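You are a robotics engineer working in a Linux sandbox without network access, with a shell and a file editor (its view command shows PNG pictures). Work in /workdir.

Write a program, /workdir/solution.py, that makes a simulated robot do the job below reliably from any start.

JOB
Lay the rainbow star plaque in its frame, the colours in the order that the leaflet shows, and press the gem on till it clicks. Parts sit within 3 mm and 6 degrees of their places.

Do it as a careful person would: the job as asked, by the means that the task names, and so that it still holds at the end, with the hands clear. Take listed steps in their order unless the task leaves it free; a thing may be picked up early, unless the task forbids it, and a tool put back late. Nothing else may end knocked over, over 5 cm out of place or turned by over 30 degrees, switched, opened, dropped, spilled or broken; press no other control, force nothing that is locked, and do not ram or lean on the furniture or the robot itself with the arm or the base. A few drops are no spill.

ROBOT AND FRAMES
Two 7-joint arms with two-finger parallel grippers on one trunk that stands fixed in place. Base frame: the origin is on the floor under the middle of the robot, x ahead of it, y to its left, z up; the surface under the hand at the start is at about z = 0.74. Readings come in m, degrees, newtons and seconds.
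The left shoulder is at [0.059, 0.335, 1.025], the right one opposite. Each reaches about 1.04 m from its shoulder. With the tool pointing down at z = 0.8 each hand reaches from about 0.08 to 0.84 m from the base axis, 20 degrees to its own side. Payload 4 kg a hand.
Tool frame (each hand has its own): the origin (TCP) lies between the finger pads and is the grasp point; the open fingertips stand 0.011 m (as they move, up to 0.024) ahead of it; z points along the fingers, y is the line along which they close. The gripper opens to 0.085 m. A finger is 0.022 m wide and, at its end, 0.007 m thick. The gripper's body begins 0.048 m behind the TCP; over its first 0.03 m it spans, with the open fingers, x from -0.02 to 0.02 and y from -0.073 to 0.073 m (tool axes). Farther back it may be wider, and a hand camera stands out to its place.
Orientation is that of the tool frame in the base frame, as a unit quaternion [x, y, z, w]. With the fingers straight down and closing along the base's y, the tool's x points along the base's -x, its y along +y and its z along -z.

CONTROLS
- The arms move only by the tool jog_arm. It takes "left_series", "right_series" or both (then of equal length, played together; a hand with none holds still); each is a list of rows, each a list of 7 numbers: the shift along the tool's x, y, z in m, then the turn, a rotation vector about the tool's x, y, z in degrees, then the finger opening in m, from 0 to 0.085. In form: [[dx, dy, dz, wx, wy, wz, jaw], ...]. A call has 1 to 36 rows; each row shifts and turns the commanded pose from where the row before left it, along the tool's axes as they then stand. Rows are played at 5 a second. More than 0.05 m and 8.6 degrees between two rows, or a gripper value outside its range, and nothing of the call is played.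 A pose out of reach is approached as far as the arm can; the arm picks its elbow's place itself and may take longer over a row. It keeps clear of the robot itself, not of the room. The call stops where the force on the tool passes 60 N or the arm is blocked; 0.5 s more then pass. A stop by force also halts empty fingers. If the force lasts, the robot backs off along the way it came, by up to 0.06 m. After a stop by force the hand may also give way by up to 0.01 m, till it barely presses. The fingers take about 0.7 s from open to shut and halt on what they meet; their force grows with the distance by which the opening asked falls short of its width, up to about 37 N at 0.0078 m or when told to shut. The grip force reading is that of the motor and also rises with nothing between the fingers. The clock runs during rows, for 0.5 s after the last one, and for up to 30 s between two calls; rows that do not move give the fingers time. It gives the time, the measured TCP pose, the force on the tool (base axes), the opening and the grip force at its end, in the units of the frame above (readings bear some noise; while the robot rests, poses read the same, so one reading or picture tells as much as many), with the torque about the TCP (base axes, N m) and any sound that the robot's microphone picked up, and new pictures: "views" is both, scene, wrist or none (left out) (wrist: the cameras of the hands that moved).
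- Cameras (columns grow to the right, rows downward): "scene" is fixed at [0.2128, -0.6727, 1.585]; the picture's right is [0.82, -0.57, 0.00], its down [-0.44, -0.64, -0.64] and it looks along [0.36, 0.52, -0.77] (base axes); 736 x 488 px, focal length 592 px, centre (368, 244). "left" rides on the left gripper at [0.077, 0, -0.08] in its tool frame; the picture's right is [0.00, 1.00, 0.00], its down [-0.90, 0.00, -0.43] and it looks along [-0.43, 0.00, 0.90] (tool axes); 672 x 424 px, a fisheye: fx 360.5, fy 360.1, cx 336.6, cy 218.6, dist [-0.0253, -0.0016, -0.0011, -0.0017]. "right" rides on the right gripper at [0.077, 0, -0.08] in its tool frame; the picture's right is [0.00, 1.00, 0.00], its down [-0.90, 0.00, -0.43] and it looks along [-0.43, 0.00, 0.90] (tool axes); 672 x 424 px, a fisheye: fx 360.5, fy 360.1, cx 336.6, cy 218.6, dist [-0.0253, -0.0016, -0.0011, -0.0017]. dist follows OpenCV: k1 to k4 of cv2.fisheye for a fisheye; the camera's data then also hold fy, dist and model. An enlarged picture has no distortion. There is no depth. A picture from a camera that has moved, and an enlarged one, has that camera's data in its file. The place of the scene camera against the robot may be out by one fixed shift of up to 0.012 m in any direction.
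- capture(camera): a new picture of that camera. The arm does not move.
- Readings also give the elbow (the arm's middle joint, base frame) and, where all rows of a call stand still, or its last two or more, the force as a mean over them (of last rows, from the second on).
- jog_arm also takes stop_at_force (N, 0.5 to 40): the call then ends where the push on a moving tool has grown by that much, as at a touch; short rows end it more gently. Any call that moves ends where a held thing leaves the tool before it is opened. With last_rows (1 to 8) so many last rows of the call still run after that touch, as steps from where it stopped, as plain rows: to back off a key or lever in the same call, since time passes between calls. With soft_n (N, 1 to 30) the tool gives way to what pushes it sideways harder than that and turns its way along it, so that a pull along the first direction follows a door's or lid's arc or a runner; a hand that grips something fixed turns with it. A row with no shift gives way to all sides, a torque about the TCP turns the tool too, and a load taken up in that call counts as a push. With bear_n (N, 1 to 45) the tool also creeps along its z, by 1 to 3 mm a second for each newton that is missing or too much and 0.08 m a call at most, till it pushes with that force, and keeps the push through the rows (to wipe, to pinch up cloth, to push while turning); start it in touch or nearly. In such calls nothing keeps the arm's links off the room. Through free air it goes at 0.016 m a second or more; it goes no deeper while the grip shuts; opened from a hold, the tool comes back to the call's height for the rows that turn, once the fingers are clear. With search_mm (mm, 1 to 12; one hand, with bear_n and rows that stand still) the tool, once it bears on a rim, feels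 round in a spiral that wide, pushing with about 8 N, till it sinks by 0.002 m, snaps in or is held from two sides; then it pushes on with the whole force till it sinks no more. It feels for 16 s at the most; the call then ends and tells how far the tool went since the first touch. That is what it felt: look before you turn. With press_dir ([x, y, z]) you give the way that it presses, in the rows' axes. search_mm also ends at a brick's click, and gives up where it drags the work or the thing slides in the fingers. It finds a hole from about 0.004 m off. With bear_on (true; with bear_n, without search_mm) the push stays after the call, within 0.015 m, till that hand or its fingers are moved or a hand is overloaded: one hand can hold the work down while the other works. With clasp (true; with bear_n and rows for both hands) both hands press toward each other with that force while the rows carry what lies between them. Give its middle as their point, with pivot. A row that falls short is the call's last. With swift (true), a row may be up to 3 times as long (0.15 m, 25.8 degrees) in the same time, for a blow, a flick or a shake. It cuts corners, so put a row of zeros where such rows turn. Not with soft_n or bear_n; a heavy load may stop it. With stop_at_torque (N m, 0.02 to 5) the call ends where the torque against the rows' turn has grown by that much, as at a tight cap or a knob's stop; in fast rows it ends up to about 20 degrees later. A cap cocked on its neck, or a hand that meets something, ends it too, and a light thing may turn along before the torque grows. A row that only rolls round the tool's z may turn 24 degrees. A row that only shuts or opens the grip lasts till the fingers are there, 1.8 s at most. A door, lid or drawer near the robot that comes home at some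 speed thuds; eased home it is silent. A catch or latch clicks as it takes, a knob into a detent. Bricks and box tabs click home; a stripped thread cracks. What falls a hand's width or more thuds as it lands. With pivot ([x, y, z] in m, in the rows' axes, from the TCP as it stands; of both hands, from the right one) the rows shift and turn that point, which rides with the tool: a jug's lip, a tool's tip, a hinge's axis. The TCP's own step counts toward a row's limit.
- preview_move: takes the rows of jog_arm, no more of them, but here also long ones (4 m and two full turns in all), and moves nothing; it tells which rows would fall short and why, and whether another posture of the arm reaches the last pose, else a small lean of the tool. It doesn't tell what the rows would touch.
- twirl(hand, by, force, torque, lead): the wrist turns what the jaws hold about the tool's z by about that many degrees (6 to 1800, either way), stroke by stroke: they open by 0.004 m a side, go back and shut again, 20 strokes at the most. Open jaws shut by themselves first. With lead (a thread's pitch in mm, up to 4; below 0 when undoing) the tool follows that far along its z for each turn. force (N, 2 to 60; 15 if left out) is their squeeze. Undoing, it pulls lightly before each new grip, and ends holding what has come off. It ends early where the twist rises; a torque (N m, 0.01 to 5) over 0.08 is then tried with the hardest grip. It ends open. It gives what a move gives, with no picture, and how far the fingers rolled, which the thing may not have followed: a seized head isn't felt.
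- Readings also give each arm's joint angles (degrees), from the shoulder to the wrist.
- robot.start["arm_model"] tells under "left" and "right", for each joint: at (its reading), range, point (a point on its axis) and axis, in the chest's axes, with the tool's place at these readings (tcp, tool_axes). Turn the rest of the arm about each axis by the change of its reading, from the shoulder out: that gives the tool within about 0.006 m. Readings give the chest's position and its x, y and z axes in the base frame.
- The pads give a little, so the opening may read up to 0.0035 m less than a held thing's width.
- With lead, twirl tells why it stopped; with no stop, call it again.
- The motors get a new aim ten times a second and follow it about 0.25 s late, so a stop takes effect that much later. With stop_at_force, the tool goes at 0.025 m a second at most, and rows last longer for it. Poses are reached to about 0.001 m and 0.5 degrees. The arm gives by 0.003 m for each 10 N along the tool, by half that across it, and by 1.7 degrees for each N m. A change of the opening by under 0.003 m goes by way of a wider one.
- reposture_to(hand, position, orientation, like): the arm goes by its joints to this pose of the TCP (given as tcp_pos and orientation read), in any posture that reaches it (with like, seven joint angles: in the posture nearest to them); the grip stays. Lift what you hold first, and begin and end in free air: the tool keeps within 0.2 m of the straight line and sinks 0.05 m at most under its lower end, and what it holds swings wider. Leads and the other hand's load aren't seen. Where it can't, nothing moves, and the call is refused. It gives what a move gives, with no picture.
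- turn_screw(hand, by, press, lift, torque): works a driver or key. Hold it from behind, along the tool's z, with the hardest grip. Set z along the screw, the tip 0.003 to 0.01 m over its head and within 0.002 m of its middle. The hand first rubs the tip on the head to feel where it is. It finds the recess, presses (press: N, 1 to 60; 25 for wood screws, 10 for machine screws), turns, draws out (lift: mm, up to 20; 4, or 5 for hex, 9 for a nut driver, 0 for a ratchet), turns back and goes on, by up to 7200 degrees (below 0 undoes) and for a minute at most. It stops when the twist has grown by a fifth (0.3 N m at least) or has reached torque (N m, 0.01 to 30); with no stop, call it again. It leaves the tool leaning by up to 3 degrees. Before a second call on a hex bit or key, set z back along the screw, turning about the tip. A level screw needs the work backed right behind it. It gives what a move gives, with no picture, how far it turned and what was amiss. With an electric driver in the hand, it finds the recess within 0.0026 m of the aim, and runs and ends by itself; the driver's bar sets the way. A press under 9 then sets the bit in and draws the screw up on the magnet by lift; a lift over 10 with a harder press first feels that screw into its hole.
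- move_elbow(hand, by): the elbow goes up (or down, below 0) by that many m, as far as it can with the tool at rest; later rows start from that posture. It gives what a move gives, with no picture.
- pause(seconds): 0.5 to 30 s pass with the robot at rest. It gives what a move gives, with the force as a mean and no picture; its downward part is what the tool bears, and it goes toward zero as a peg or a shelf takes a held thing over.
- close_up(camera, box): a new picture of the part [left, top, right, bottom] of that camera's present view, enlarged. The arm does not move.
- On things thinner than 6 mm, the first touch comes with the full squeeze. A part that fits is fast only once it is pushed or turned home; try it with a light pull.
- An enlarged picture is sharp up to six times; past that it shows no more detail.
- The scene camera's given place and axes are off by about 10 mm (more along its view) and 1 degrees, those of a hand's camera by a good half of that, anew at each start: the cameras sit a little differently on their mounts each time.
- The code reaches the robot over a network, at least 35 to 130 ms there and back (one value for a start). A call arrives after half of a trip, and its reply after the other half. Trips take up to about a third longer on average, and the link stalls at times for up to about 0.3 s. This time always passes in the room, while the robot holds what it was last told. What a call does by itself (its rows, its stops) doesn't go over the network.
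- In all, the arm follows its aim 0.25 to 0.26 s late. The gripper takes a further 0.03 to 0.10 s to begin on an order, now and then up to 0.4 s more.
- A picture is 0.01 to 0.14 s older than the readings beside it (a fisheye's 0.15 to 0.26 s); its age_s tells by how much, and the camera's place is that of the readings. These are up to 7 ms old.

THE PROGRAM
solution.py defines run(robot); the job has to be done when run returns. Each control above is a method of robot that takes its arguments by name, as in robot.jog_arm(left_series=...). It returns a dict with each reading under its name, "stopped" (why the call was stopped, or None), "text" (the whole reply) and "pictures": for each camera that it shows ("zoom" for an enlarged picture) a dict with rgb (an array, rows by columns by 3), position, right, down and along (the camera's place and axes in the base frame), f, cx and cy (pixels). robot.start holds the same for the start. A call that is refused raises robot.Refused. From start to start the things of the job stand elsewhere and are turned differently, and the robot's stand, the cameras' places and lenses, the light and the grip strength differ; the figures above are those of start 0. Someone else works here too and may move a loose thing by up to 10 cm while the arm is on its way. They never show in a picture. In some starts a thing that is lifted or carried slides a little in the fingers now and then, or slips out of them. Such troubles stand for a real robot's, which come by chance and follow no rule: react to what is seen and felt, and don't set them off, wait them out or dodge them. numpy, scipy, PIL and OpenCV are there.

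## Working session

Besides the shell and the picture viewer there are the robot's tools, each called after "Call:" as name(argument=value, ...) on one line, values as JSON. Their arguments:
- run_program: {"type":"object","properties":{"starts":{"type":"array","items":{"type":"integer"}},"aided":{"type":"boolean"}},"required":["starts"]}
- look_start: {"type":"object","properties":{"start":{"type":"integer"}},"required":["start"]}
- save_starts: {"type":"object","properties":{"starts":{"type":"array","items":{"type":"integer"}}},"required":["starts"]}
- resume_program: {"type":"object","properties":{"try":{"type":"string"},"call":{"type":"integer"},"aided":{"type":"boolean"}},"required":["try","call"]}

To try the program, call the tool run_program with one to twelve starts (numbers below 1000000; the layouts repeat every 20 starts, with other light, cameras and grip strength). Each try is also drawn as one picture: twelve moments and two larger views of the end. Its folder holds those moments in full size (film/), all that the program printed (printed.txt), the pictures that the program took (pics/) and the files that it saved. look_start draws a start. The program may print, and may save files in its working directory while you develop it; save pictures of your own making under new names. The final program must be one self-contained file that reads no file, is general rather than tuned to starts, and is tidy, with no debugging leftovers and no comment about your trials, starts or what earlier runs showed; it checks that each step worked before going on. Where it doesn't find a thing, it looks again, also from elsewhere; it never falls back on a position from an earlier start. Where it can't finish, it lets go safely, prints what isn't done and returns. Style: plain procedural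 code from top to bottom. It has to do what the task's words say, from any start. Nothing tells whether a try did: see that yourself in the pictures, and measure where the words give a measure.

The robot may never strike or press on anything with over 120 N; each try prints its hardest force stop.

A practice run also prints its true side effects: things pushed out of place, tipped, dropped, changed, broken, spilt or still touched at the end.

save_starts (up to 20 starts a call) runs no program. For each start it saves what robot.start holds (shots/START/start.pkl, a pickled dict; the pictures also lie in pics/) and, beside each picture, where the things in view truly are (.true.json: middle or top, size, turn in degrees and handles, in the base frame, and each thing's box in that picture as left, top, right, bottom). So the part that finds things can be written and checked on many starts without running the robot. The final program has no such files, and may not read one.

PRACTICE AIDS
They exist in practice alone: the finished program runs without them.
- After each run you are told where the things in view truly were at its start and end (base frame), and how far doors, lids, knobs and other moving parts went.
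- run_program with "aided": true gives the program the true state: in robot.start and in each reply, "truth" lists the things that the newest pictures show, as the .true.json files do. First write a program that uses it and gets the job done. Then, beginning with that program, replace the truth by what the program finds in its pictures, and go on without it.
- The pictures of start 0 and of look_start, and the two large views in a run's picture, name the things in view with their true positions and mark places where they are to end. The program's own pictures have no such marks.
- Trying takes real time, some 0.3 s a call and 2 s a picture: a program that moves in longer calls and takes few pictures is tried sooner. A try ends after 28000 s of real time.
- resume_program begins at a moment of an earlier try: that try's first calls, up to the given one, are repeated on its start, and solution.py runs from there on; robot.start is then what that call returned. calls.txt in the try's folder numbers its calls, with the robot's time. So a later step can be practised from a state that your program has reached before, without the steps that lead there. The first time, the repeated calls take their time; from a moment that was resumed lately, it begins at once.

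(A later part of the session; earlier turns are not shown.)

```bash
cd /workdir && grep "\] frame" runs/015_start16/log.txt | sed -n 1,22p | cut -c1-70 | paste - - ; sed -n '/^\[9[6-9] /p;/^\[10[0-3] /p' runs/015_start16/log.txt | cut -c1-200; sed -n '/^\[26[01] /p' runs/015_start17/log.txt | cut -c1-200;  grep -h "\] frame" runs/01[012]_*/log.txt | awk '{print $NF}' | sort -n | awk '{a[NR]=$1} END{print a[1],a[2],a[3],a[5],a[10],a[int(NR*.05)],a[int(NR*.25)],a[int(NR/2)],NR}'
```

```text
[27 139] frame [-0.047 -0.008  0.019] 0.78	[34 153] frame [1.443 1.505 0.42 ] 0.92
[48 196] frame [ 0.17   0.009 -0.592] 0.99	[51 211] frame [-0.231  0.819  0.125] 0.92
[67 254] frame [ 0.079 -0.695 -0.163] 1.0	[70 269] frame [-0.221  0.455  0.106] 0.89
[76 289] frame [ 0.049 -0.217 -0.012] 0.8	[83 304] frame [ 1.613 -0.061  0.472] 0.93
[96 344] frame [-0.107 -0.442 -0.074] 1.0	[108 392] frame [3.502 2.782 2.698] 0.33
[109 394] frame [ 1.357  3.531 -2.885] 0.42	[118 438] frame [-0.222 -0.229 -1.075] 0.54
[127 482] frame [-0.696  0.32  -0.463] 0.6	[136 526] frame [ 0.943  0.537 -0.534] 0.54
[145 568] frame [-0.724 -0.169  0.206] 0.56	[154 615] frame [0.911 0.888 0.296] 0.46
[169 659] frame [-0.576 -0.944 -0.195] 0.54	[178 702] frame [-0.05  -0.022  0.154] 0.62
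[197 763] frame [-0.275 -0.455  0.253] 0.6	[208 820] frame [-0.18   0.275 -0.061] 0.65
[219 878] frame [-0.144 -0.153  0.016] 0.54	[230 934] frame [0.051 0.008 1.658] 0.39
[96 344]   mv r [ 0.624 -0.056  0.882  6.703 -6.     0.   ] [ 0.2 -0.2 -1.5] [ 0.1  0.2 -0.2] w 0.0853 F [0.6, -0.4, -0.1] j7 148.0 ez 1.2321  VIEW34 
[96 344] frame [-0.107 -0.442 -0.074] 1.0
[96 344] tidy [('white', array([ 0.561, -0.079,  0.755]))]
[96 344] travel right 1 0.002
[97 349]   mv r [ 0.536 -0.078  0.88  -3.087 12.     0.   ] [ 0.7 -0.5  1.2] [ 0.1  0.1 -0. ] w 0.0853 F [-0.5, -0.1, 0.4] j7 117.7 ez 1.3592  VIEW35 
[97 349] travel right 1 0.002
[98 354]   mv r [   0.571   -0.055    0.88  -113.087   12.       0.   ] [-0.9  0.1  0.4] [ 0.  -0.3 -0. ] w 0.0853 F [-0.2, 1.4, -0.2] j7 30.6 ez 1.2826  VIEW36 
[98 354] travel right 1 0.002
[99 359]   mv r [   0.58    -0.096    0.88  -223.087   12.       0.   ] [-0.4 -0.3  0.3] [-0.1 -0.1 -0.1] w 0.0853 F [0.2, -0.8, 0.0] j7 -52.7 ez 1.309  VIEW37 
[99 359]   fit [  0.56   -0.079   0.761  -8.734 -22.002  54.99 ] 0.52 -1019
[99 359]   fit [  0.56   -0.079   0.761  -8.733 -22.001  54.989] 0.52 -1019
[99 359]   fit [  0.56   -0.079   0.761  -8.722 -22.12   55.004] 0.52 -1020
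[99 359]   fit [  0.56   -0.079   0.761  -8.705 -22.092  55.008] 0.52 -1020
[99 359] stray white [ 0.561 -0.079  0.755] [ 0.56  -0.079  0.761] 58 24 0.52 TRUE low  [0.562, -0.078, 0.759] yaw 54.0 tilt 6
[99 359] lift right 0.0612 [  0.559  -0.081   0.78  -32.238   0.      5.12 ] 2.5
[99 359] travel right 1 0.002
[100 370]   mv r [  0.556  -0.086   0.849 -32.238   0.      5.12 ] [-0.1 -0.  -1.1] [0.2 0.1 0.1] w 0.0754 F [-0.9, -0.2, -0.8] j7 103.3 ez 1.3192   
[101 373]   mv r [  0.558  -0.083   0.802 -32.238   0.      5.12 ] [ 0.2 -0.2  0.4] [0.2 0.1 0.1] w 0.0754 F [0.0, 0.5, -0.3] j7 101.6 ez 1.2981   
[102 376]   mv r [  0.559  -0.081   0.78  -32.238   0.      5.12 ] [ 0.6  0.5 -0.9] [0.1 0.1 0.1] w 0.0754 F [0.5, 0.4, -0.4] j7 100.8 ez 1.2846 {'stop_at_force': 3.0}  
[103 378]   mv r [  0.559  -0.081   0.78  -32.238   0.      5.12 ] [3.6 2.6 6.6] [ 0.5 -0.7 -0.1] w 0.0003 F [-0.2, -0.1, 3.3] j7 100.6 ez 1.2892   stopped in row 1 (right hand): the held thing left t
[103 378] gripped 0.0003 20.1
[103 378] MISHAP the fingers didn't close on the part
[260 878]   mv l [  0.647  -0.004   0.882 110.119   0.      0.   ] [0.1 1.  0.7] [ 0.2 -0.1 -0. ] w 0.0854 F [0.0, 1.0, 0.7] j7 35.7 ez 1.2351  VIEW79 
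[260 878] travel left 1 0.002
[261 882]   mv l [  0.656   0.004   0.882 220.119   6.      0.   ] [-0.5  0.2  1.2] [-0.1  0.  -0.1] w 0.0854 F [-0.1, 0.4, -0.6] j7 -65.7 ez 1.2104  VIEW80 
[261 882]   fit [  0.644  -0.005   0.767 -17.196 -32.211 -71.91 ] 0.43 -731
[261 882]   fit [  0.644  -0.005   0.767 -17.3   -32.129 -71.972] 0.43 -732
[261 882]   fit [  0.644  -0.005   0.767 -16.723 -32.714 -71.777] 0.45 -729
[261 882]   fit [  0.644  -0.005   0.767 -16.82  -32.636 -71.85 ] 0.46 -728
[261 882] stray white [ 0.646 -0.004  0.755] [ 0.644 -0.005  0.767] -73 36 0.46 TRUE low  [0.645, -0.008, 0.764] yaw -68.0 tilt 15
[261 882] inspect white 30 [-0.118  0.086] 0.12 1.0
[261 882] inspect white -30 [-0.698 -0.916] -0.18 1.0
[261 882] inspect white -90 [-0.296  0.093] -0.34 0.87
[261 882] inspect white -150 [-0.142 -0.488] -0.04 0.98
[261 882] inspect white -210 [0.078 0.091] 0.11 1.0
[261 882] MISHAP the white part is out of reach
0.27 0.36 0.37 0.49 0.56 0.63 0.7 0.76 560
```

```bash
cd /workdir && ls && cat build.sh && wc -l src/* 2>/dev/null; ls dev; ls runs | tail -20
```

```text
build.sh
dev
pics
runs
shots
solution.py
src
start0
#!/bin/bash
# ./build.sh [final] ; env DROP='dict(...)' RESUME=runs/x/stateNNNN.z
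cd /workdir
if [ "$1" = final ]; then cat src/[a-y]_*.py | grep -v '#D$' > solution.py; else cat src/[a-z]_*.py > solution.py
echo "DROP = ${DROP:-None}" >> solution.py
if [ -n "$RESUME" ]; then echo "RESUME = '$(base64 -w0 $RESUME)'; RESUME_CALL = int('$(basename $RESUME .z | cut -c6-)')" >> solution.py; else echo "RESUME = None" >> solution.py; fi
fi
python3 -m pyflakes solution.py 2>/dev/null; python3 -c "import solution"
  124 src/a_head.py
  387 src/b_vision.py
  249 src/c_motion.py
  178 src/d_survey.py
   91 src/e_plan.py
  254 src/f_handle.py
  183 src/g_run.py
   62 src/z_dev.py
 1528 total
base.py
colstat.py
data.py
dump7.py
explore1.py
explore2.py
explore3.py
explore4.py
explore5.py
h.py
metro.py
mont.py
ortho.py
src_v1
sumlog.py
t1.py
t2.py
t3.py
t4.py
t5.py
t6.py
t7.py
t_cal.py
t_or.py
t_survey.py
t_sw.py
t_w.py
tilemeas.py
views.py
010_start2
010_start3
010_start4
011_start1
011_start4
011_start5
011_start7
011_start8
011_start9
012_start10
012_start11
012_start12
012_start14
012_start15
012_start6
013_start13
013_start16
014_start16
015_start16
015_start17
```

```bash
cd /workdir && cat src/a_head.py src/b_vision.py
```

```text
"""Lay the rainbow star plaque in its frame and press the gem on.

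The hand cameras survey the table, read the leaflet and are calibrated on the frame.
Each part is then picked up, measured in the fingers, lowered by touch and checked.
A part that slips or sits wrongly is located from three sides, set down flat and laid again.
Lengths are in metres, angles in degrees.
"""
import contextlib
import functools
import itertools
import re
from types import SimpleNamespace

import cv2
import numpy as np
from scipy.ndimage import gaussian_filter1d, map_coordinates
from scipy.optimize import differential_evolution, least_squares
from scipy.spatial.transform import Rotation

SIDE = {"left": 1, "right": -1}

TABLE = 0.740
FLOOR = TABLE + 0.010
RIM = TABLE + 0.015
PIN_TOP = TABLE + 0.038
FRAME_OUTER, FRAME_INNER = 0.0814, 0.0696
STAR_RADIUS, WHITE_RADIUS = 0.03464, 0.0605
TILE_WIDTH, GEM_WIDTH = 0.0341, 0.0255
TILE = np.array([[0.0306, -0.0016], [0.0306, 0.0016], [0, 0.0192],
                 [-0.0306, 0.0016], [-0.0306, -0.0016], [0, -0.0192]])
LEAFLET_LEAN, LEAFLET_HEIGHT, LEAFLET_DEPTH = 27.0, 0.27, 0.20

HUES = {"red": (0, 12), "orange": (26, 11), "yellow": (55, 16), "green": (115, 30),
        "blue": (215, 25), "purple": (275, 25), "pink": (330, 14)}
RAINBOW = [colour for colour in HUES if colour != "pink"]
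HEIGHT = {"white": 0.013, "pink": 0.016, **dict.fromkeys(RAINBOW, 0.021)}

MAP_ORIGIN, MAP_SIZE = np.array([0.15, -0.70]), np.array([0.96, 1.40])
PLAN_STEP, MAP_STEP = 0.002, 0.001

WRIST_TO_TCP = 0.309
REACH = (0.30, 0.718)
TRUNK_ROOM = 0.29
SWING = (2.0, 338.0)
POSTURE = [-20, 25, -50, 82, 18, 85, 145]
CARRY = TABLE + 0.046
HOVER = 0.07
PICK_GAP, LET_GO_GAP = 0.014, 0.007
MOST_MISHAPS, MOST_TRIES = 30, 8
MOST_DROP = {"white": 0.0028, "pink": 0.0}
LEANS = list(itertools.product(range(-48, 25, 4), range(-45, 46, 15)))
NUDGES = [(0, 0), (0, 0), (-0.5, 0), (0, 0.7), (0, -0.7), (0.7, 0), (-0.5, 1.2), (-0.5, -1.2)]
SURVEY_SPOTS = [(0.42, 0.22, -10), (0.56, 0.22, 12)]
SEARCH_SPOTS = [(0.56, 0.05, 10), (0.58, 0.38, 12), (0.40, 0.02, -10), (0.40, 0.40, -10)]


class Mishap(Exception):
    """A step that didn't work and has to be begun again."""


# ---------------------------------------------------------------- geometry

def turn(axis, angle):
    return Rotation.from_euler(axis, angle, degrees=True).as_matrix()


def heading(angle):
    return np.array([np.cos(np.radians(angle)), np.sin(np.radians(angle)), 0.0])


def bearing(vector):
    return np.degrees(np.arctan2(vector[1], vector[0]))


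def wrap(angle, period=360.0):
    return (angle + period / 2) % period - period / 2


def polygon(apothem, sides):
    angles = (np.arange(sides) + 0.5) * 360 / sides
    return np.array([heading(a)[:2] for a in angles]) * apothem / np.cos(np.pi / sides)


def solid(*rings):
    """Corners of a body made of (outline, height) rings, the top ring first."""
    return np.array([[[x, y, z] for x, y in outline] for outline, z in rings])


@functools.lru_cache(maxsize=None)
def shape_of(kind):
    """Corners of a thing, about the middle of its underside."""
    if kind == "frame":
        return solid((polygon(FRAME_OUTER, 6), RIM - TABLE), (polygon(FRAME_OUTER, 6), 0))
    if kind == "pink":
        return solid((polygon(0.0069, 16), HEIGHT[kind]), (polygon(0.012, 16), 0.0102), (polygon(0.0116, 16), 0))
    return solid((TILE, HEIGHT[kind]), (TILE, 0))


def placed(points, place):
    """Points of a flat-lying thing in the base frame; a place is x, y, z of its underside and its turn."""
    return points @ turn("z", place[3]).T + place[:3]


def posed(kind, middle, axes):
    """Corners of a part that is turned any way about its middle."""
    return (shape_of(kind) - [0, 0, HEIGHT[kind] / 2]) @ axes.T + middle


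def slant(kind, upward):
    """How far a part is from lying flat, given the upward share of its own z. A tile may lie on either face."""
    return np.degrees(np.arccos(np.clip(upward if kind == "pink" else abs(upward), -1, 1)))


def within(frame, place):
    """A place given in the frame's own axes, in the base frame."""
    return np.r_[placed(place[:3], frame), frame[3] + place[3]]


def relative(frame, place):
    return np.r_[(place[:3] - frame[:3]) @ turn("z", frame[3]), place[3] - frame[3]]


def gap(a, b):
    return float(np.hypot(a[0] - b[0], a[1] - b[1]))


# ---------------------------------------------------------------- pictures

def picture_axes(picture):
    axes = np.array([picture["right"], picture["down"], picture["along"]], float).T
    return Rotation.from_matrix(axes).as_matrix()


def make_arm(hand, start):
    picture = start["pictures"][hand]
    tool = Rotation.from_quat(start[hand + "_orientation"]).as_matrix()
    return SimpleNamespace(
        hand=hand, shoulder=np.array(start["chest position"]) + start["arm_model"][hand]["point"][1],
        camera_place=(np.array(picture["position"]) - start[hand + "_tcp_pos"]) @ tool,
        camera_axes=tool.T @ picture_axes(picture), lens=picture, mount=np.zeros(6), cast=np.ones(3),
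        pose=None, aim=None, jaw=start[hand + "_gripper_width"], load=None, reading=start, view=None)


def make_view(arm, picture):
    """A picture with the pose of the tool that took it."""
    return SimpleNamespace(arm=arm, picture=picture, tcp=np.array(arm.reading[arm.hand + "_tcp_pos"]),
                           tool=picture_axes(picture) @ arm.camera_axes.T,
                           rgb=picture["rgb"].astype(np.float32) / 255)


def camera_pose(view):
    arm = view.arm
    axes = view.tool @ arm.camera_axes
    return (view.tcp + view.tool @ arm.camera_place + axes @ arm.mount[:3],
            axes @ Rotation.from_rotvec(arm.mount[3:]).as_matrix())


def project(view, points):
    origin, axes = camera_pose(view)
    rays, lens = (points - origin) @ axes, view.picture
    if "dist" not in lens:
        return rays[..., :2] / np.maximum(rays[..., 2:], 1e-6) * lens["f"] + [lens["cx"], lens["cy"]]
    across = np.hypot(rays[..., 0], rays[..., 1]) + 1e-9
    angle = np.minimum(np.arctan2(across, rays[..., 2]), 1.3)
    bent = angle * np.polyval([*lens["dist"][::-1], 1.0], angle ** 2)
    return rays[..., :2] * (bent / across)[..., None] * [lens["f"], lens["fy"]] + [lens["cx"], lens["cy"]]


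def cast_on(view, points, z):
    """Where the lines of sight through points meet the level z."""
    origin = camera_pose(view)[0]
    return (origin + (points - origin) * (z - origin[2]) / (points[..., 2:] - origin[2]))[..., :2]


def colours_at(view, points):
    """White-balanced colours at a grid of points; black where the picture doesn't show them."""
    pixels = project(view, points).astype(np.float32)
    return cv2.remap(view.rgb / view.arm.cast.astype(np.float32), pixels[..., 0], pixels[..., 1], cv2.INTER_LINEAR)


def map_grid(step, z):
    x, y = (origin + step * np.arange(round(size / step)) for origin, size in zip(MAP_ORIGIN, MAP_SIZE))
    return np.stack(np.broadcast_arrays(x[:, None], y[None, :], z), -1)


def fill(layer, corners, step, value=1):
    """Paint the convex hull of corners into a layer whose first cell lies at zero."""
    hull = cv2.convexHull(np.round(corners[:, 1::-1] / step * 16).astype(np.int32))
    return cv2.fillConvexPoly(layer, hull, value, shift=4)


def disc(radius):
    return cv2.getStructuringElement(cv2.MORPH_ELLIPSE, (2 * radius + 1, 2 * radius + 1))


def balance_white(view):
    """Take the camera's colour cast from the table, which is grey and fills most of the view."""
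    view.arm.cast = np.ones(3)
    colours = colours_at(view, map_grid(0.01, TABLE)[10:60, 40:100]).reshape(-1, 3)
    colours = colours[colours.min(1) > 0.2]
    view.arm.cast = np.median(colours / colours.mean(1, keepdims=True), 0)


def colour_masks(rgb):
    hue, saturation, value = cv2.split(cv2.cvtColor(rgb, cv2.COLOR_RGB2HSV))
    strong = (saturation > 0.27) & (value > 0.12)
    masks = {colour: strong & (abs(wrap(hue - middle)) < spread) for colour, (middle, spread) in HUES.items()}
    masks["brown"] = (saturation > 0.2) & (abs(hue - 22) < 18)
    masks["wood"] = masks["brown"] & ((hue > 29) | (saturation < 0.5))
    masks["pale"] = (saturation < 0.2) & (value > 0.25)
    masks["grey"] = (saturation < 0.1) & (value > 0.25)
    masks["dark"] = value < 0.25
    masks["strong"] = (saturation > 0.32) & (value > 0.12)
    return masks


def plan_view(view, z):
    """The picture redrawn as seen from straight above, with its colour masks."""
    rgb = colours_at(view, map_grid(PLAN_STEP, z))
    return rgb, colour_masks(rgb)


# ---------------------------------------------------------------- fitting edges

def edge_samples(view, corners, spacing, top_only):
    """Weights that give points, and directions, along the visible edges of a convex body."""
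    flat, middles = corners.reshape(-1, 3), corners.mean(1)
    rings = np.arange(len(flat)).reshape(corners.shape[:2])
    loops = [rings[0] if (camera_pose(view)[0] - middles[0]) @ (middles[0] - middles[-1]) > 0 else rings[-1]]
    if not top_only:
        loops.append(cv2.convexHull(project(view, flat).astype(np.float32), returnPoints=False)[:, 0])
    pairs = {tuple(sorted(pair)) for loop in loops for pair in zip(loop, np.roll(loop, 1))}
    unit, points, along = np.eye(len(flat)), [], []
    for a, b in sorted(pairs):
        count = max(1, int(np.linalg.norm(flat[a] - flat[b]) / spacing))
        for share in (np.arange(count) + 1) / (count + 1):
            points.append(unit[a] + share * (unit[b] - unit[a]))
            along.append(unit[b] - unit[a])
    return np.array(points), np.array(along)


def find_edges(view, corners, reach, top_only=False):
    """Search across each visible edge of a body, up to reach, for the sharpest change of colour."""
    flat = corners.reshape(-1, 3)
    weights, along = edge_samples(view, corners, np.ptp(flat[:, :2], axis=0).max() / 24, top_only)
    points = weights @ flat
    pixels = project(view, points)
    tangents = project(view, points + 0.01 * along @ flat) - pixels
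    tangents /= np.linalg.norm(tangents, axis=1, keepdims=True)
    normals = tangents[:, ::-1] * [1, -1]
    scale = view.picture["f"] / np.linalg.norm(points.mean(0) - camera_pose(view)[0])
    blur = max(0.6, 0.0002 * scale)
    step, span = blur / 2, max(reach * scale, 1.5)
    offsets = np.arange(-span - 3 * blur, span + 3 * blur, step)
    grid = (pixels[:, None, None] + offsets[:, None, None] * normals[:, None, None]
            + np.linspace(-2, 2, 5)[:, None] * blur * tangents[:, None, None])
    profile = np.stack([map_coordinates(view.rgb[..., c], [grid[..., 1], grid[..., 0]], order=1).mean(2)
                        for c in range(3)], -1)
    change = np.linalg.norm(gaussian_filter1d(profile, 2, axis=1, order=1), axis=2) * 5
    peak = (change[:, 1:-1] > change[:, :-2]) & (change[:, 1:-1] >= change[:, 2:]) & (abs(offsets[1:-1]) <= span)
    best = np.argmax(change[:, 1:-1] * peak * (1 - 0.5 * (offsets[1:-1] / span) ** 2).clip(0), 1) + 1
    before, top, after = (change[np.arange(len(best)), best + k] for k in (-1, 0, 1))
    shift = offsets[best] + step * 0.5 * (before - after) / np.minimum(before - 2 * top + after, -1e-9)
    size = np.array(view.rgb.shape[1::-1]) - 1
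    seen = peak.any(1) & (top > 0.012) & ((grid > 0) & (grid < size)).all((1, 2, 3))
    return SimpleNamespace(view=view, weights=weights[seen], normals=normals[seen], scale=scale, sought=len(seen),
                           pixels=(pixels + shift[:, None] * normals)[seen])


def misfit(edges, corners):
    """How far, in millimetres, the found edge points lie off a body's edges."""
    pixels = project(edges.view, edges.weights @ corners.reshape(-1, 3))
    return ((pixels - edges.pixels) * edges.normals).sum(1) / edges.scale * 1000


def fit_body(views, corners_at, guess, spread, reaches, top_only=False):
    """Adjust the numbers that place a body till its edges lie on those in the pictures.

    Returns them, with the share of the edges that were seen where they belong."""
    guess, spread = np.array(guess, float), np.array(spread, float)

    def offsets(trial):
        corners = corners_at(guess + trial * spread)
        return np.concatenate([misfit(edges, corners) for edges in found]) / blur

    def errors(trial):
        off = offsets(trial)
        return np.r_[np.sign(off) * np.sqrt(np.log1p(off ** 2)), trial]

    change = np.zeros(len(guess))
    for reach in reaches:
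        found = [find_edges(view, corners_at(guess + change * spread), reach, top_only) for view in views]
        if sum(len(edges.pixels) for edges in found) < 8:
            return guess, 0.0
        blur = max(0.2, 250 * reach, 400 / found[0].scale)
        change = least_squares(errors, change, method="lm", max_nfev=25 * len(guess)).x
    return guess + change * spread, float((abs(offsets(change)) < 2).sum() / sum(edges.sought for edges in found))


def fit_flat(view, kind, place, reaches, top_only=False):
    """Fit a thing that lies flat at a known height; blur may make it look a little larger or smaller."""
    shape = shape_of(kind)

    def corners(numbers):
        return placed(shape * [numbers[3], numbers[3], 1], np.insert(numbers[:3], 2, place[2]))

    spread = [0.005, 0.005, 8, 0.003 if kind == "frame" else 0.015]
    found, share = fit_body([view], corners, np.r_[np.delete(place, 2), 1.0], spread, reaches, top_only)
    return np.insert(found[:3], 2, place[2]), share


# ---------------------------------------------------------------- finding things

def find_frame(view):
    """Where the frame seems to be, from its brown rim, or None. A camera's error shows as an error in height."""
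    brown = plan_view(view, RIM)[1]["brown"].astype(np.float32)
    origin, matches = camera_pose(view)[0], []
    for scale, angle in itertools.product((0.92, 0.96, 1.0, 1.04, 1.08), range(-30, 30, 6)):
        bands = [fill(np.zeros((121, 121), np.float32),
                      polygon(apothem * scale, 6) @ turn("z", angle)[:2, :2].T + 60 * PLAN_STEP, PLAN_STEP)
                 for apothem in (FRAME_INNER + 0.002, FRAME_OUTER, FRAME_OUTER + 0.002, FRAME_OUTER + 0.014)]
        rim, outside = bands[1] - bands[0], bands[3] - bands[2]
        score = cv2.filter2D(brown, -1, rim / rim.sum() - outside / outside.sum(), borderType=cv2.BORDER_CONSTANT)
        cell = np.unravel_index(score.argmax(), score.shape)
        middle = origin + (np.r_[MAP_ORIGIN + np.array(cell) * PLAN_STEP, RIM] - origin) / scale
        matches.append((score[cell], np.r_[middle - [0, 0, RIM - TABLE], angle]))
    fits = [fit_body([view], lambda place: placed(shape_of("frame"), place), guess, [0.005, 0.005, 0.008, 8],
                     (0.006, 0.004, 0.002, 0.001))
            for score, guess in sorted(matches, key=lambda match: match[0])[-3:] if score > 0.45]
    place, share = max(fits, key=lambda fit: fit[1], default=(None, 0))
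    find_frame.q = (max(m[0] for m in matches), share)  #D
    return place if share > 0.45 else None


def match_blob(view, kind, blob, level):
    """The place of a part on the table whose outline fits a blob of the plan view best, and how well."""
    shape = shape_of(kind)[0] if kind == "white" else shape_of(kind).reshape(-1, 3)
    cells = np.argwhere(blob)
    middle = np.r_[MAP_ORIGIN + cells.mean(0) * PLAN_STEP, level]
    centre = cast_on(view, middle, TABLE + shape[:, 2].mean())
    low, high = cells.min(0), cells.max(0) + 1
    patch = blob[low[0]:high[0], low[1]:high[1]].astype(np.float32)
    best = (None, -1.0)
    for angle in [0] if kind == "pink" else range(0, 180, 6):
        outline = cast_on(view, placed(shape, np.r_[centre, TABLE, angle]), level) - middle[:2]
        inside = fill(np.zeros((61, 61), np.float32), outline * 0.95 + 30 * PLAN_STEP, PLAN_STEP)
        ring = cv2.dilate(inside, disc(3)) - cv2.dilate(inside, disc(1))
        score = cv2.filter2D(patch, -1, inside / inside.sum() - 0.7 * ring / ring.sum(), borderType=cv2.BORDER_CONSTANT)
        cell = np.unravel_index(score.argmax(), score.shape)
        if score[cell] > best[1]:
            best = (np.r_[centre + (low + cell - cells.mean(0)) * PLAN_STEP, TABLE, angle], score[cell])
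    return best


def blobs_in(mask, least, most):
    mask = cv2.morphologyEx(mask.astype(np.uint8), cv2.MORPH_OPEN, disc(2))
    count, labels, stats, _ = cv2.connectedComponentsWithStats(mask)
    return [(labels == label).astype(np.uint8) for label in range(1, count)
            if least < stats[label, cv2.CC_STAT_AREA] < most]


def stands_out(view, place):
    """The share of a white tile's top edge along which it is clearly lighter than what lies beyond."""
    top = shape_of("white")[0]
    outline = np.concatenate([np.linspace(a, b, 8)[1:-1] for a, b in zip(top[[1, 2, 4, 5]], top[[2, 3, 5, 0]])])
    outlines = np.array([outline * [size, size, 1] for size in (0.85, 1.15)])
    inside, outside = colours_at(view, placed(outlines, place)).min(2)
    return (inside > 1.12 * outside).mean()


def lightness(rgb, masks):
    """How light each cell of a plan view is, and how light the bare table is round it."""
    light = cv2.GaussianBlur(rgb.min(2), (0, 0), 0.7)
    usual = np.median(light[masks["grey"]]) if masks["grey"].any() else 1.0
    table = np.where(masks["pale"] & (light > 0.6 * usual), light, usual)
    return light, cv2.medianBlur((table.clip(0, 1) * 255).astype(np.uint8), 51) / 255


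def find_parts(view, frame, leaflets):
    """The tiles and the gem that lie flat on the table, each with a score for how well it was seen."""
    level = TABLE + 0.011
    rgb, masks = plan_view(view, level)
    light, table = lightness(rgb, masks)
    darkest = np.maximum(cv2.morphologyEx(light, cv2.MORPH_OPEN, disc(13)), 0.15)
    limits = (1.14 * darkest, 1.3 * darkest, 1.5 * darkest, 1.12 * table, 1.3 * table)
    layers = [("white", masks["pale"] & (light > limit)) for limit in limits] + [(kind, masks[kind]) for kind in HUES]
    parts = []
    for kind, mask in layers:
        for blob in blobs_in(mask, 70 if kind == "pink" else 200, 1500):
            place, overlap = match_blob(view, kind, blob, level)
            ring = cv2.dilate(blob, disc(7)) > cv2.dilate(blob, disc(3))
            if (overlap < 0.55 or (masks["strong"] | masks["dark"])[ring].mean() > 0.65
                    or gap(place, frame) < FRAME_OUTER + 0.02 or any(behind(leaflet, place) for leaflet in leaflets)
                    or any(gap(place, part.place) < 0.02 for part in parts)
                    or kind == "white" and stands_out(view, place) < 0.55):
                continue
            place, share = fit_flat(view, kind, place, (0.003, 0.002, 0.001))
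            if kind == "white":
                share *= stands_out(view, place)
            if overlap * share > 0.47:
                distance = np.linalg.norm(place[:3] - camera_pose(view)[0])
                parts.append(SimpleNamespace(kind=kind, place=place, score=overlap * share / distance))
                parts[-1].q = (overlap, share)  #D
    return parts


def covered_by(view, bodies):
    """The cells of a plan view at the rim's level in which the camera sees one of the bodies."""
    layer = np.zeros(np.round(MAP_SIZE / PLAN_STEP).astype(int), np.uint8)
    for corners in bodies:
        fill(layer, cast_on(view, corners.reshape(-1, 3), RIM) - MAP_ORIGIN, PLAN_STEP)
    return layer


def stray_evidence(view, kind, known, frame):
    """A plan view that is positive where a kind's colour shows outside the known bodies, negative where it doesn't."""
    rgb, masks = plan_view(view, RIM)
    if kind == "white":
        light, table = lightness(rgb, masks)
        on_frame = cv2.erode(covered_by(view, [placed(shape_of("frame"), frame)]), disc(1)) > 0
        own = masks["pale"] & (light > np.where(on_frame, 0.55, 1.12) * table)
        against = np.where(masks["pale"], -0.4, -1)
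    else:
        own, against = masks[kind] & ~masks["wood"], -1
    hidden = masks["dark"] | own & (cv2.dilate(covered_by(view, known), disc(1)) > 0)
    return np.where(hidden, 0, np.where(own, 1, against)).astype(np.float32)


def fit_stray(views, evidence, kind, spot):
    """The middle and axes of a part that lies anyhow near a spot, and the share of its edges that were seen."""
    low = np.round((spot[:2] - MAP_ORIGIN) / PLAN_STEP).astype(int)
    patches = [np.pad(layer, 45)[low[0]:low[0] + 90, low[1]:low[1] + 90].copy() for layer in evidence]
    corner, origins = MAP_ORIGIN + (low - 45) * PLAN_STEP, [camera_pose(view)[0] for view in views]

    def axes_of(numbers):
        return Rotation.from_euler("XYZ", numbers[3:], degrees=True).as_matrix()

    def mismatch(numbers):
        corners = posed(kind, numbers[:3], axes_of(numbers)).reshape(-1, 3)
        cost = 1e5 * max(0.0, TABLE - corners[:, 2].min())
        for origin, patch in zip(origins, patches):
            outline = origin + (corners - origin) * (RIM - origin[2]) / (corners[:, 2:] - origin[2])
            cost -= np.vdot(fill(np.zeros_like(patch), outline[:, :2] - corner, PLAN_STEP), patch)
        return cost

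    bounds = [(spot[0] - 0.025, spot[0] + 0.025), (spot[1] - 0.025, spot[1] + 0.025), (TABLE + 0.005, TABLE + 0.05)]
    fits = []
    for seed, lean in enumerate((40, 40, 100, 180 if kind == "pink" else 100)):
        guess = differential_evolution(mismatch, bounds + [(-lean, lean)] * 2 + [(-100, 100)], seed=seed, popsize=10,
                                       maxiter=70, tol=0.003, polish=False).x
        numbers, share = fit_body(views, lambda numbers: posed(kind, numbers[:3], axes_of(numbers)), guess,
                                  [0.004] * 3 + [12] * 3, (0.004, 0.003, 0.002, 0.001, 0.001))
        fits.append((share, mismatch(numbers), numbers))
        note("  fit", numbers, round(share, 2), round(fits[-1][1]))  #D
    best = min(fit[1] for fit in fits)
    share, _, numbers = max(fits, key=lambda fit: fit[0] - (fit[1] - best) / 3000)
    axes = axes_of(numbers)
    return numbers[:3], axes * [1, -1, -1] if kind != "pink" and axes[2, 2] < 0 else axes, share


def find_leaflets(view, frame):
    """The foot edges of the leaflets that stand beyond the work, each as its right and left end."""
    rgb, masks = plan_view(view, TABLE + 0.004)
    light = cv2.blur(np.log(rgb[..., 0] + 0.02), (5, 1))
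    beyond = np.maximum(np.roll(light, -2, 0), np.roll(light, -3, 0))
    before = np.max([np.roll(light, k, 0) for k in (2, 4, 6)], 0)
    table = ~masks["strong"] & (light > np.median(light[masks["grey"]]) - 0.5)
    edge = (beyond - before > 0.1) & np.roll(masks["pale"], -3, 0) & np.roll(table, 5, 0)
    edge = cv2.morphologyEx(edge.astype(np.uint8), cv2.MORPH_CLOSE, np.ones((1, 5), np.uint8))
    edge = cv2.morphologyEx(edge, cv2.MORPH_OPEN, np.ones((1, 15), np.uint8))
    count, labels, stats, _ = cv2.connectedComponentsWithStats(edge)
    leaflets = []
    for label in range(1, count):
        if stats[label, cv2.CC_STAT_WIDTH] * PLAN_STEP > 0.12:
            x, y = (MAP_ORIGIN + np.argwhere(labels == label) * PLAN_STEP).T
            line, ends = np.polyfit(y, x, 1), np.array([y.min(), y.max()])
            if abs(line[0]) < 0.3 and np.std(x - np.polyval(line, y)) < 0.005 and x.mean() > frame[0]:
                leaflets.append(np.c_[np.polyval(line, ends), ends, [TABLE, TABLE]])
    return leaflets


def leaflet_axes(leaflet):
    """Unit vectors along a leaflet's foot and away from its reader, and its width."""
    width = gap(*leaflet)
    along = (leaflet[1] - leaflet[0]) / width
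    return along, np.cross(along, [0, 0, 1.0]), width


def behind(leaflet, place):
    along, away, width = leaflet_axes(leaflet)
    offset = place[:3] - leaflet[0]
    return 0 < offset @ along < width and offset @ away > 0


def read_colours(view, leaflet):
    """The colours of the printed star, clockwise from its top, and how evenly they ring the gem."""
    along, away, width = leaflet_axes(leaflet)
    up = away * np.sin(np.radians(LEAFLET_LEAN)) + [0, 0, np.cos(np.radians(LEAFLET_LEAN))]
    rows, columns = np.meshgrid(np.arange(0, 0.14, 0.001), np.arange(0, width, 0.001), indexing="ij")
    masks = colour_masks(colours_at(view, leaflet[0] + rows[..., None] * up + columns[..., None] * along))
    upward, leftward = np.mgrid[-20:21, -20:21]
    ring = (abs(np.hypot(upward, leftward) - 15) < 4).astype(np.float32)
    shares = [cv2.filter2D(masks[c].astype(np.float32), -1, ring / ring.sum(), borderType=cv2.BORDER_CONSTANT)
              for c in RAINBOW]
    score = np.min(shares, 0) * 6
    row, column = np.unravel_index(score.argmax(), score.shape)
    clock = {}
    for colour in RAINBOW:
        patch = np.pad(masks[colour], 20)[row:row + 41, column:column + 41] * ring
        clock[colour] = (bearing([(patch * upward).sum(), -(patch * leftward).sum()]) + 30) % 360
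    return score[row, column], sorted(RAINBOW, key=clock.get)
```

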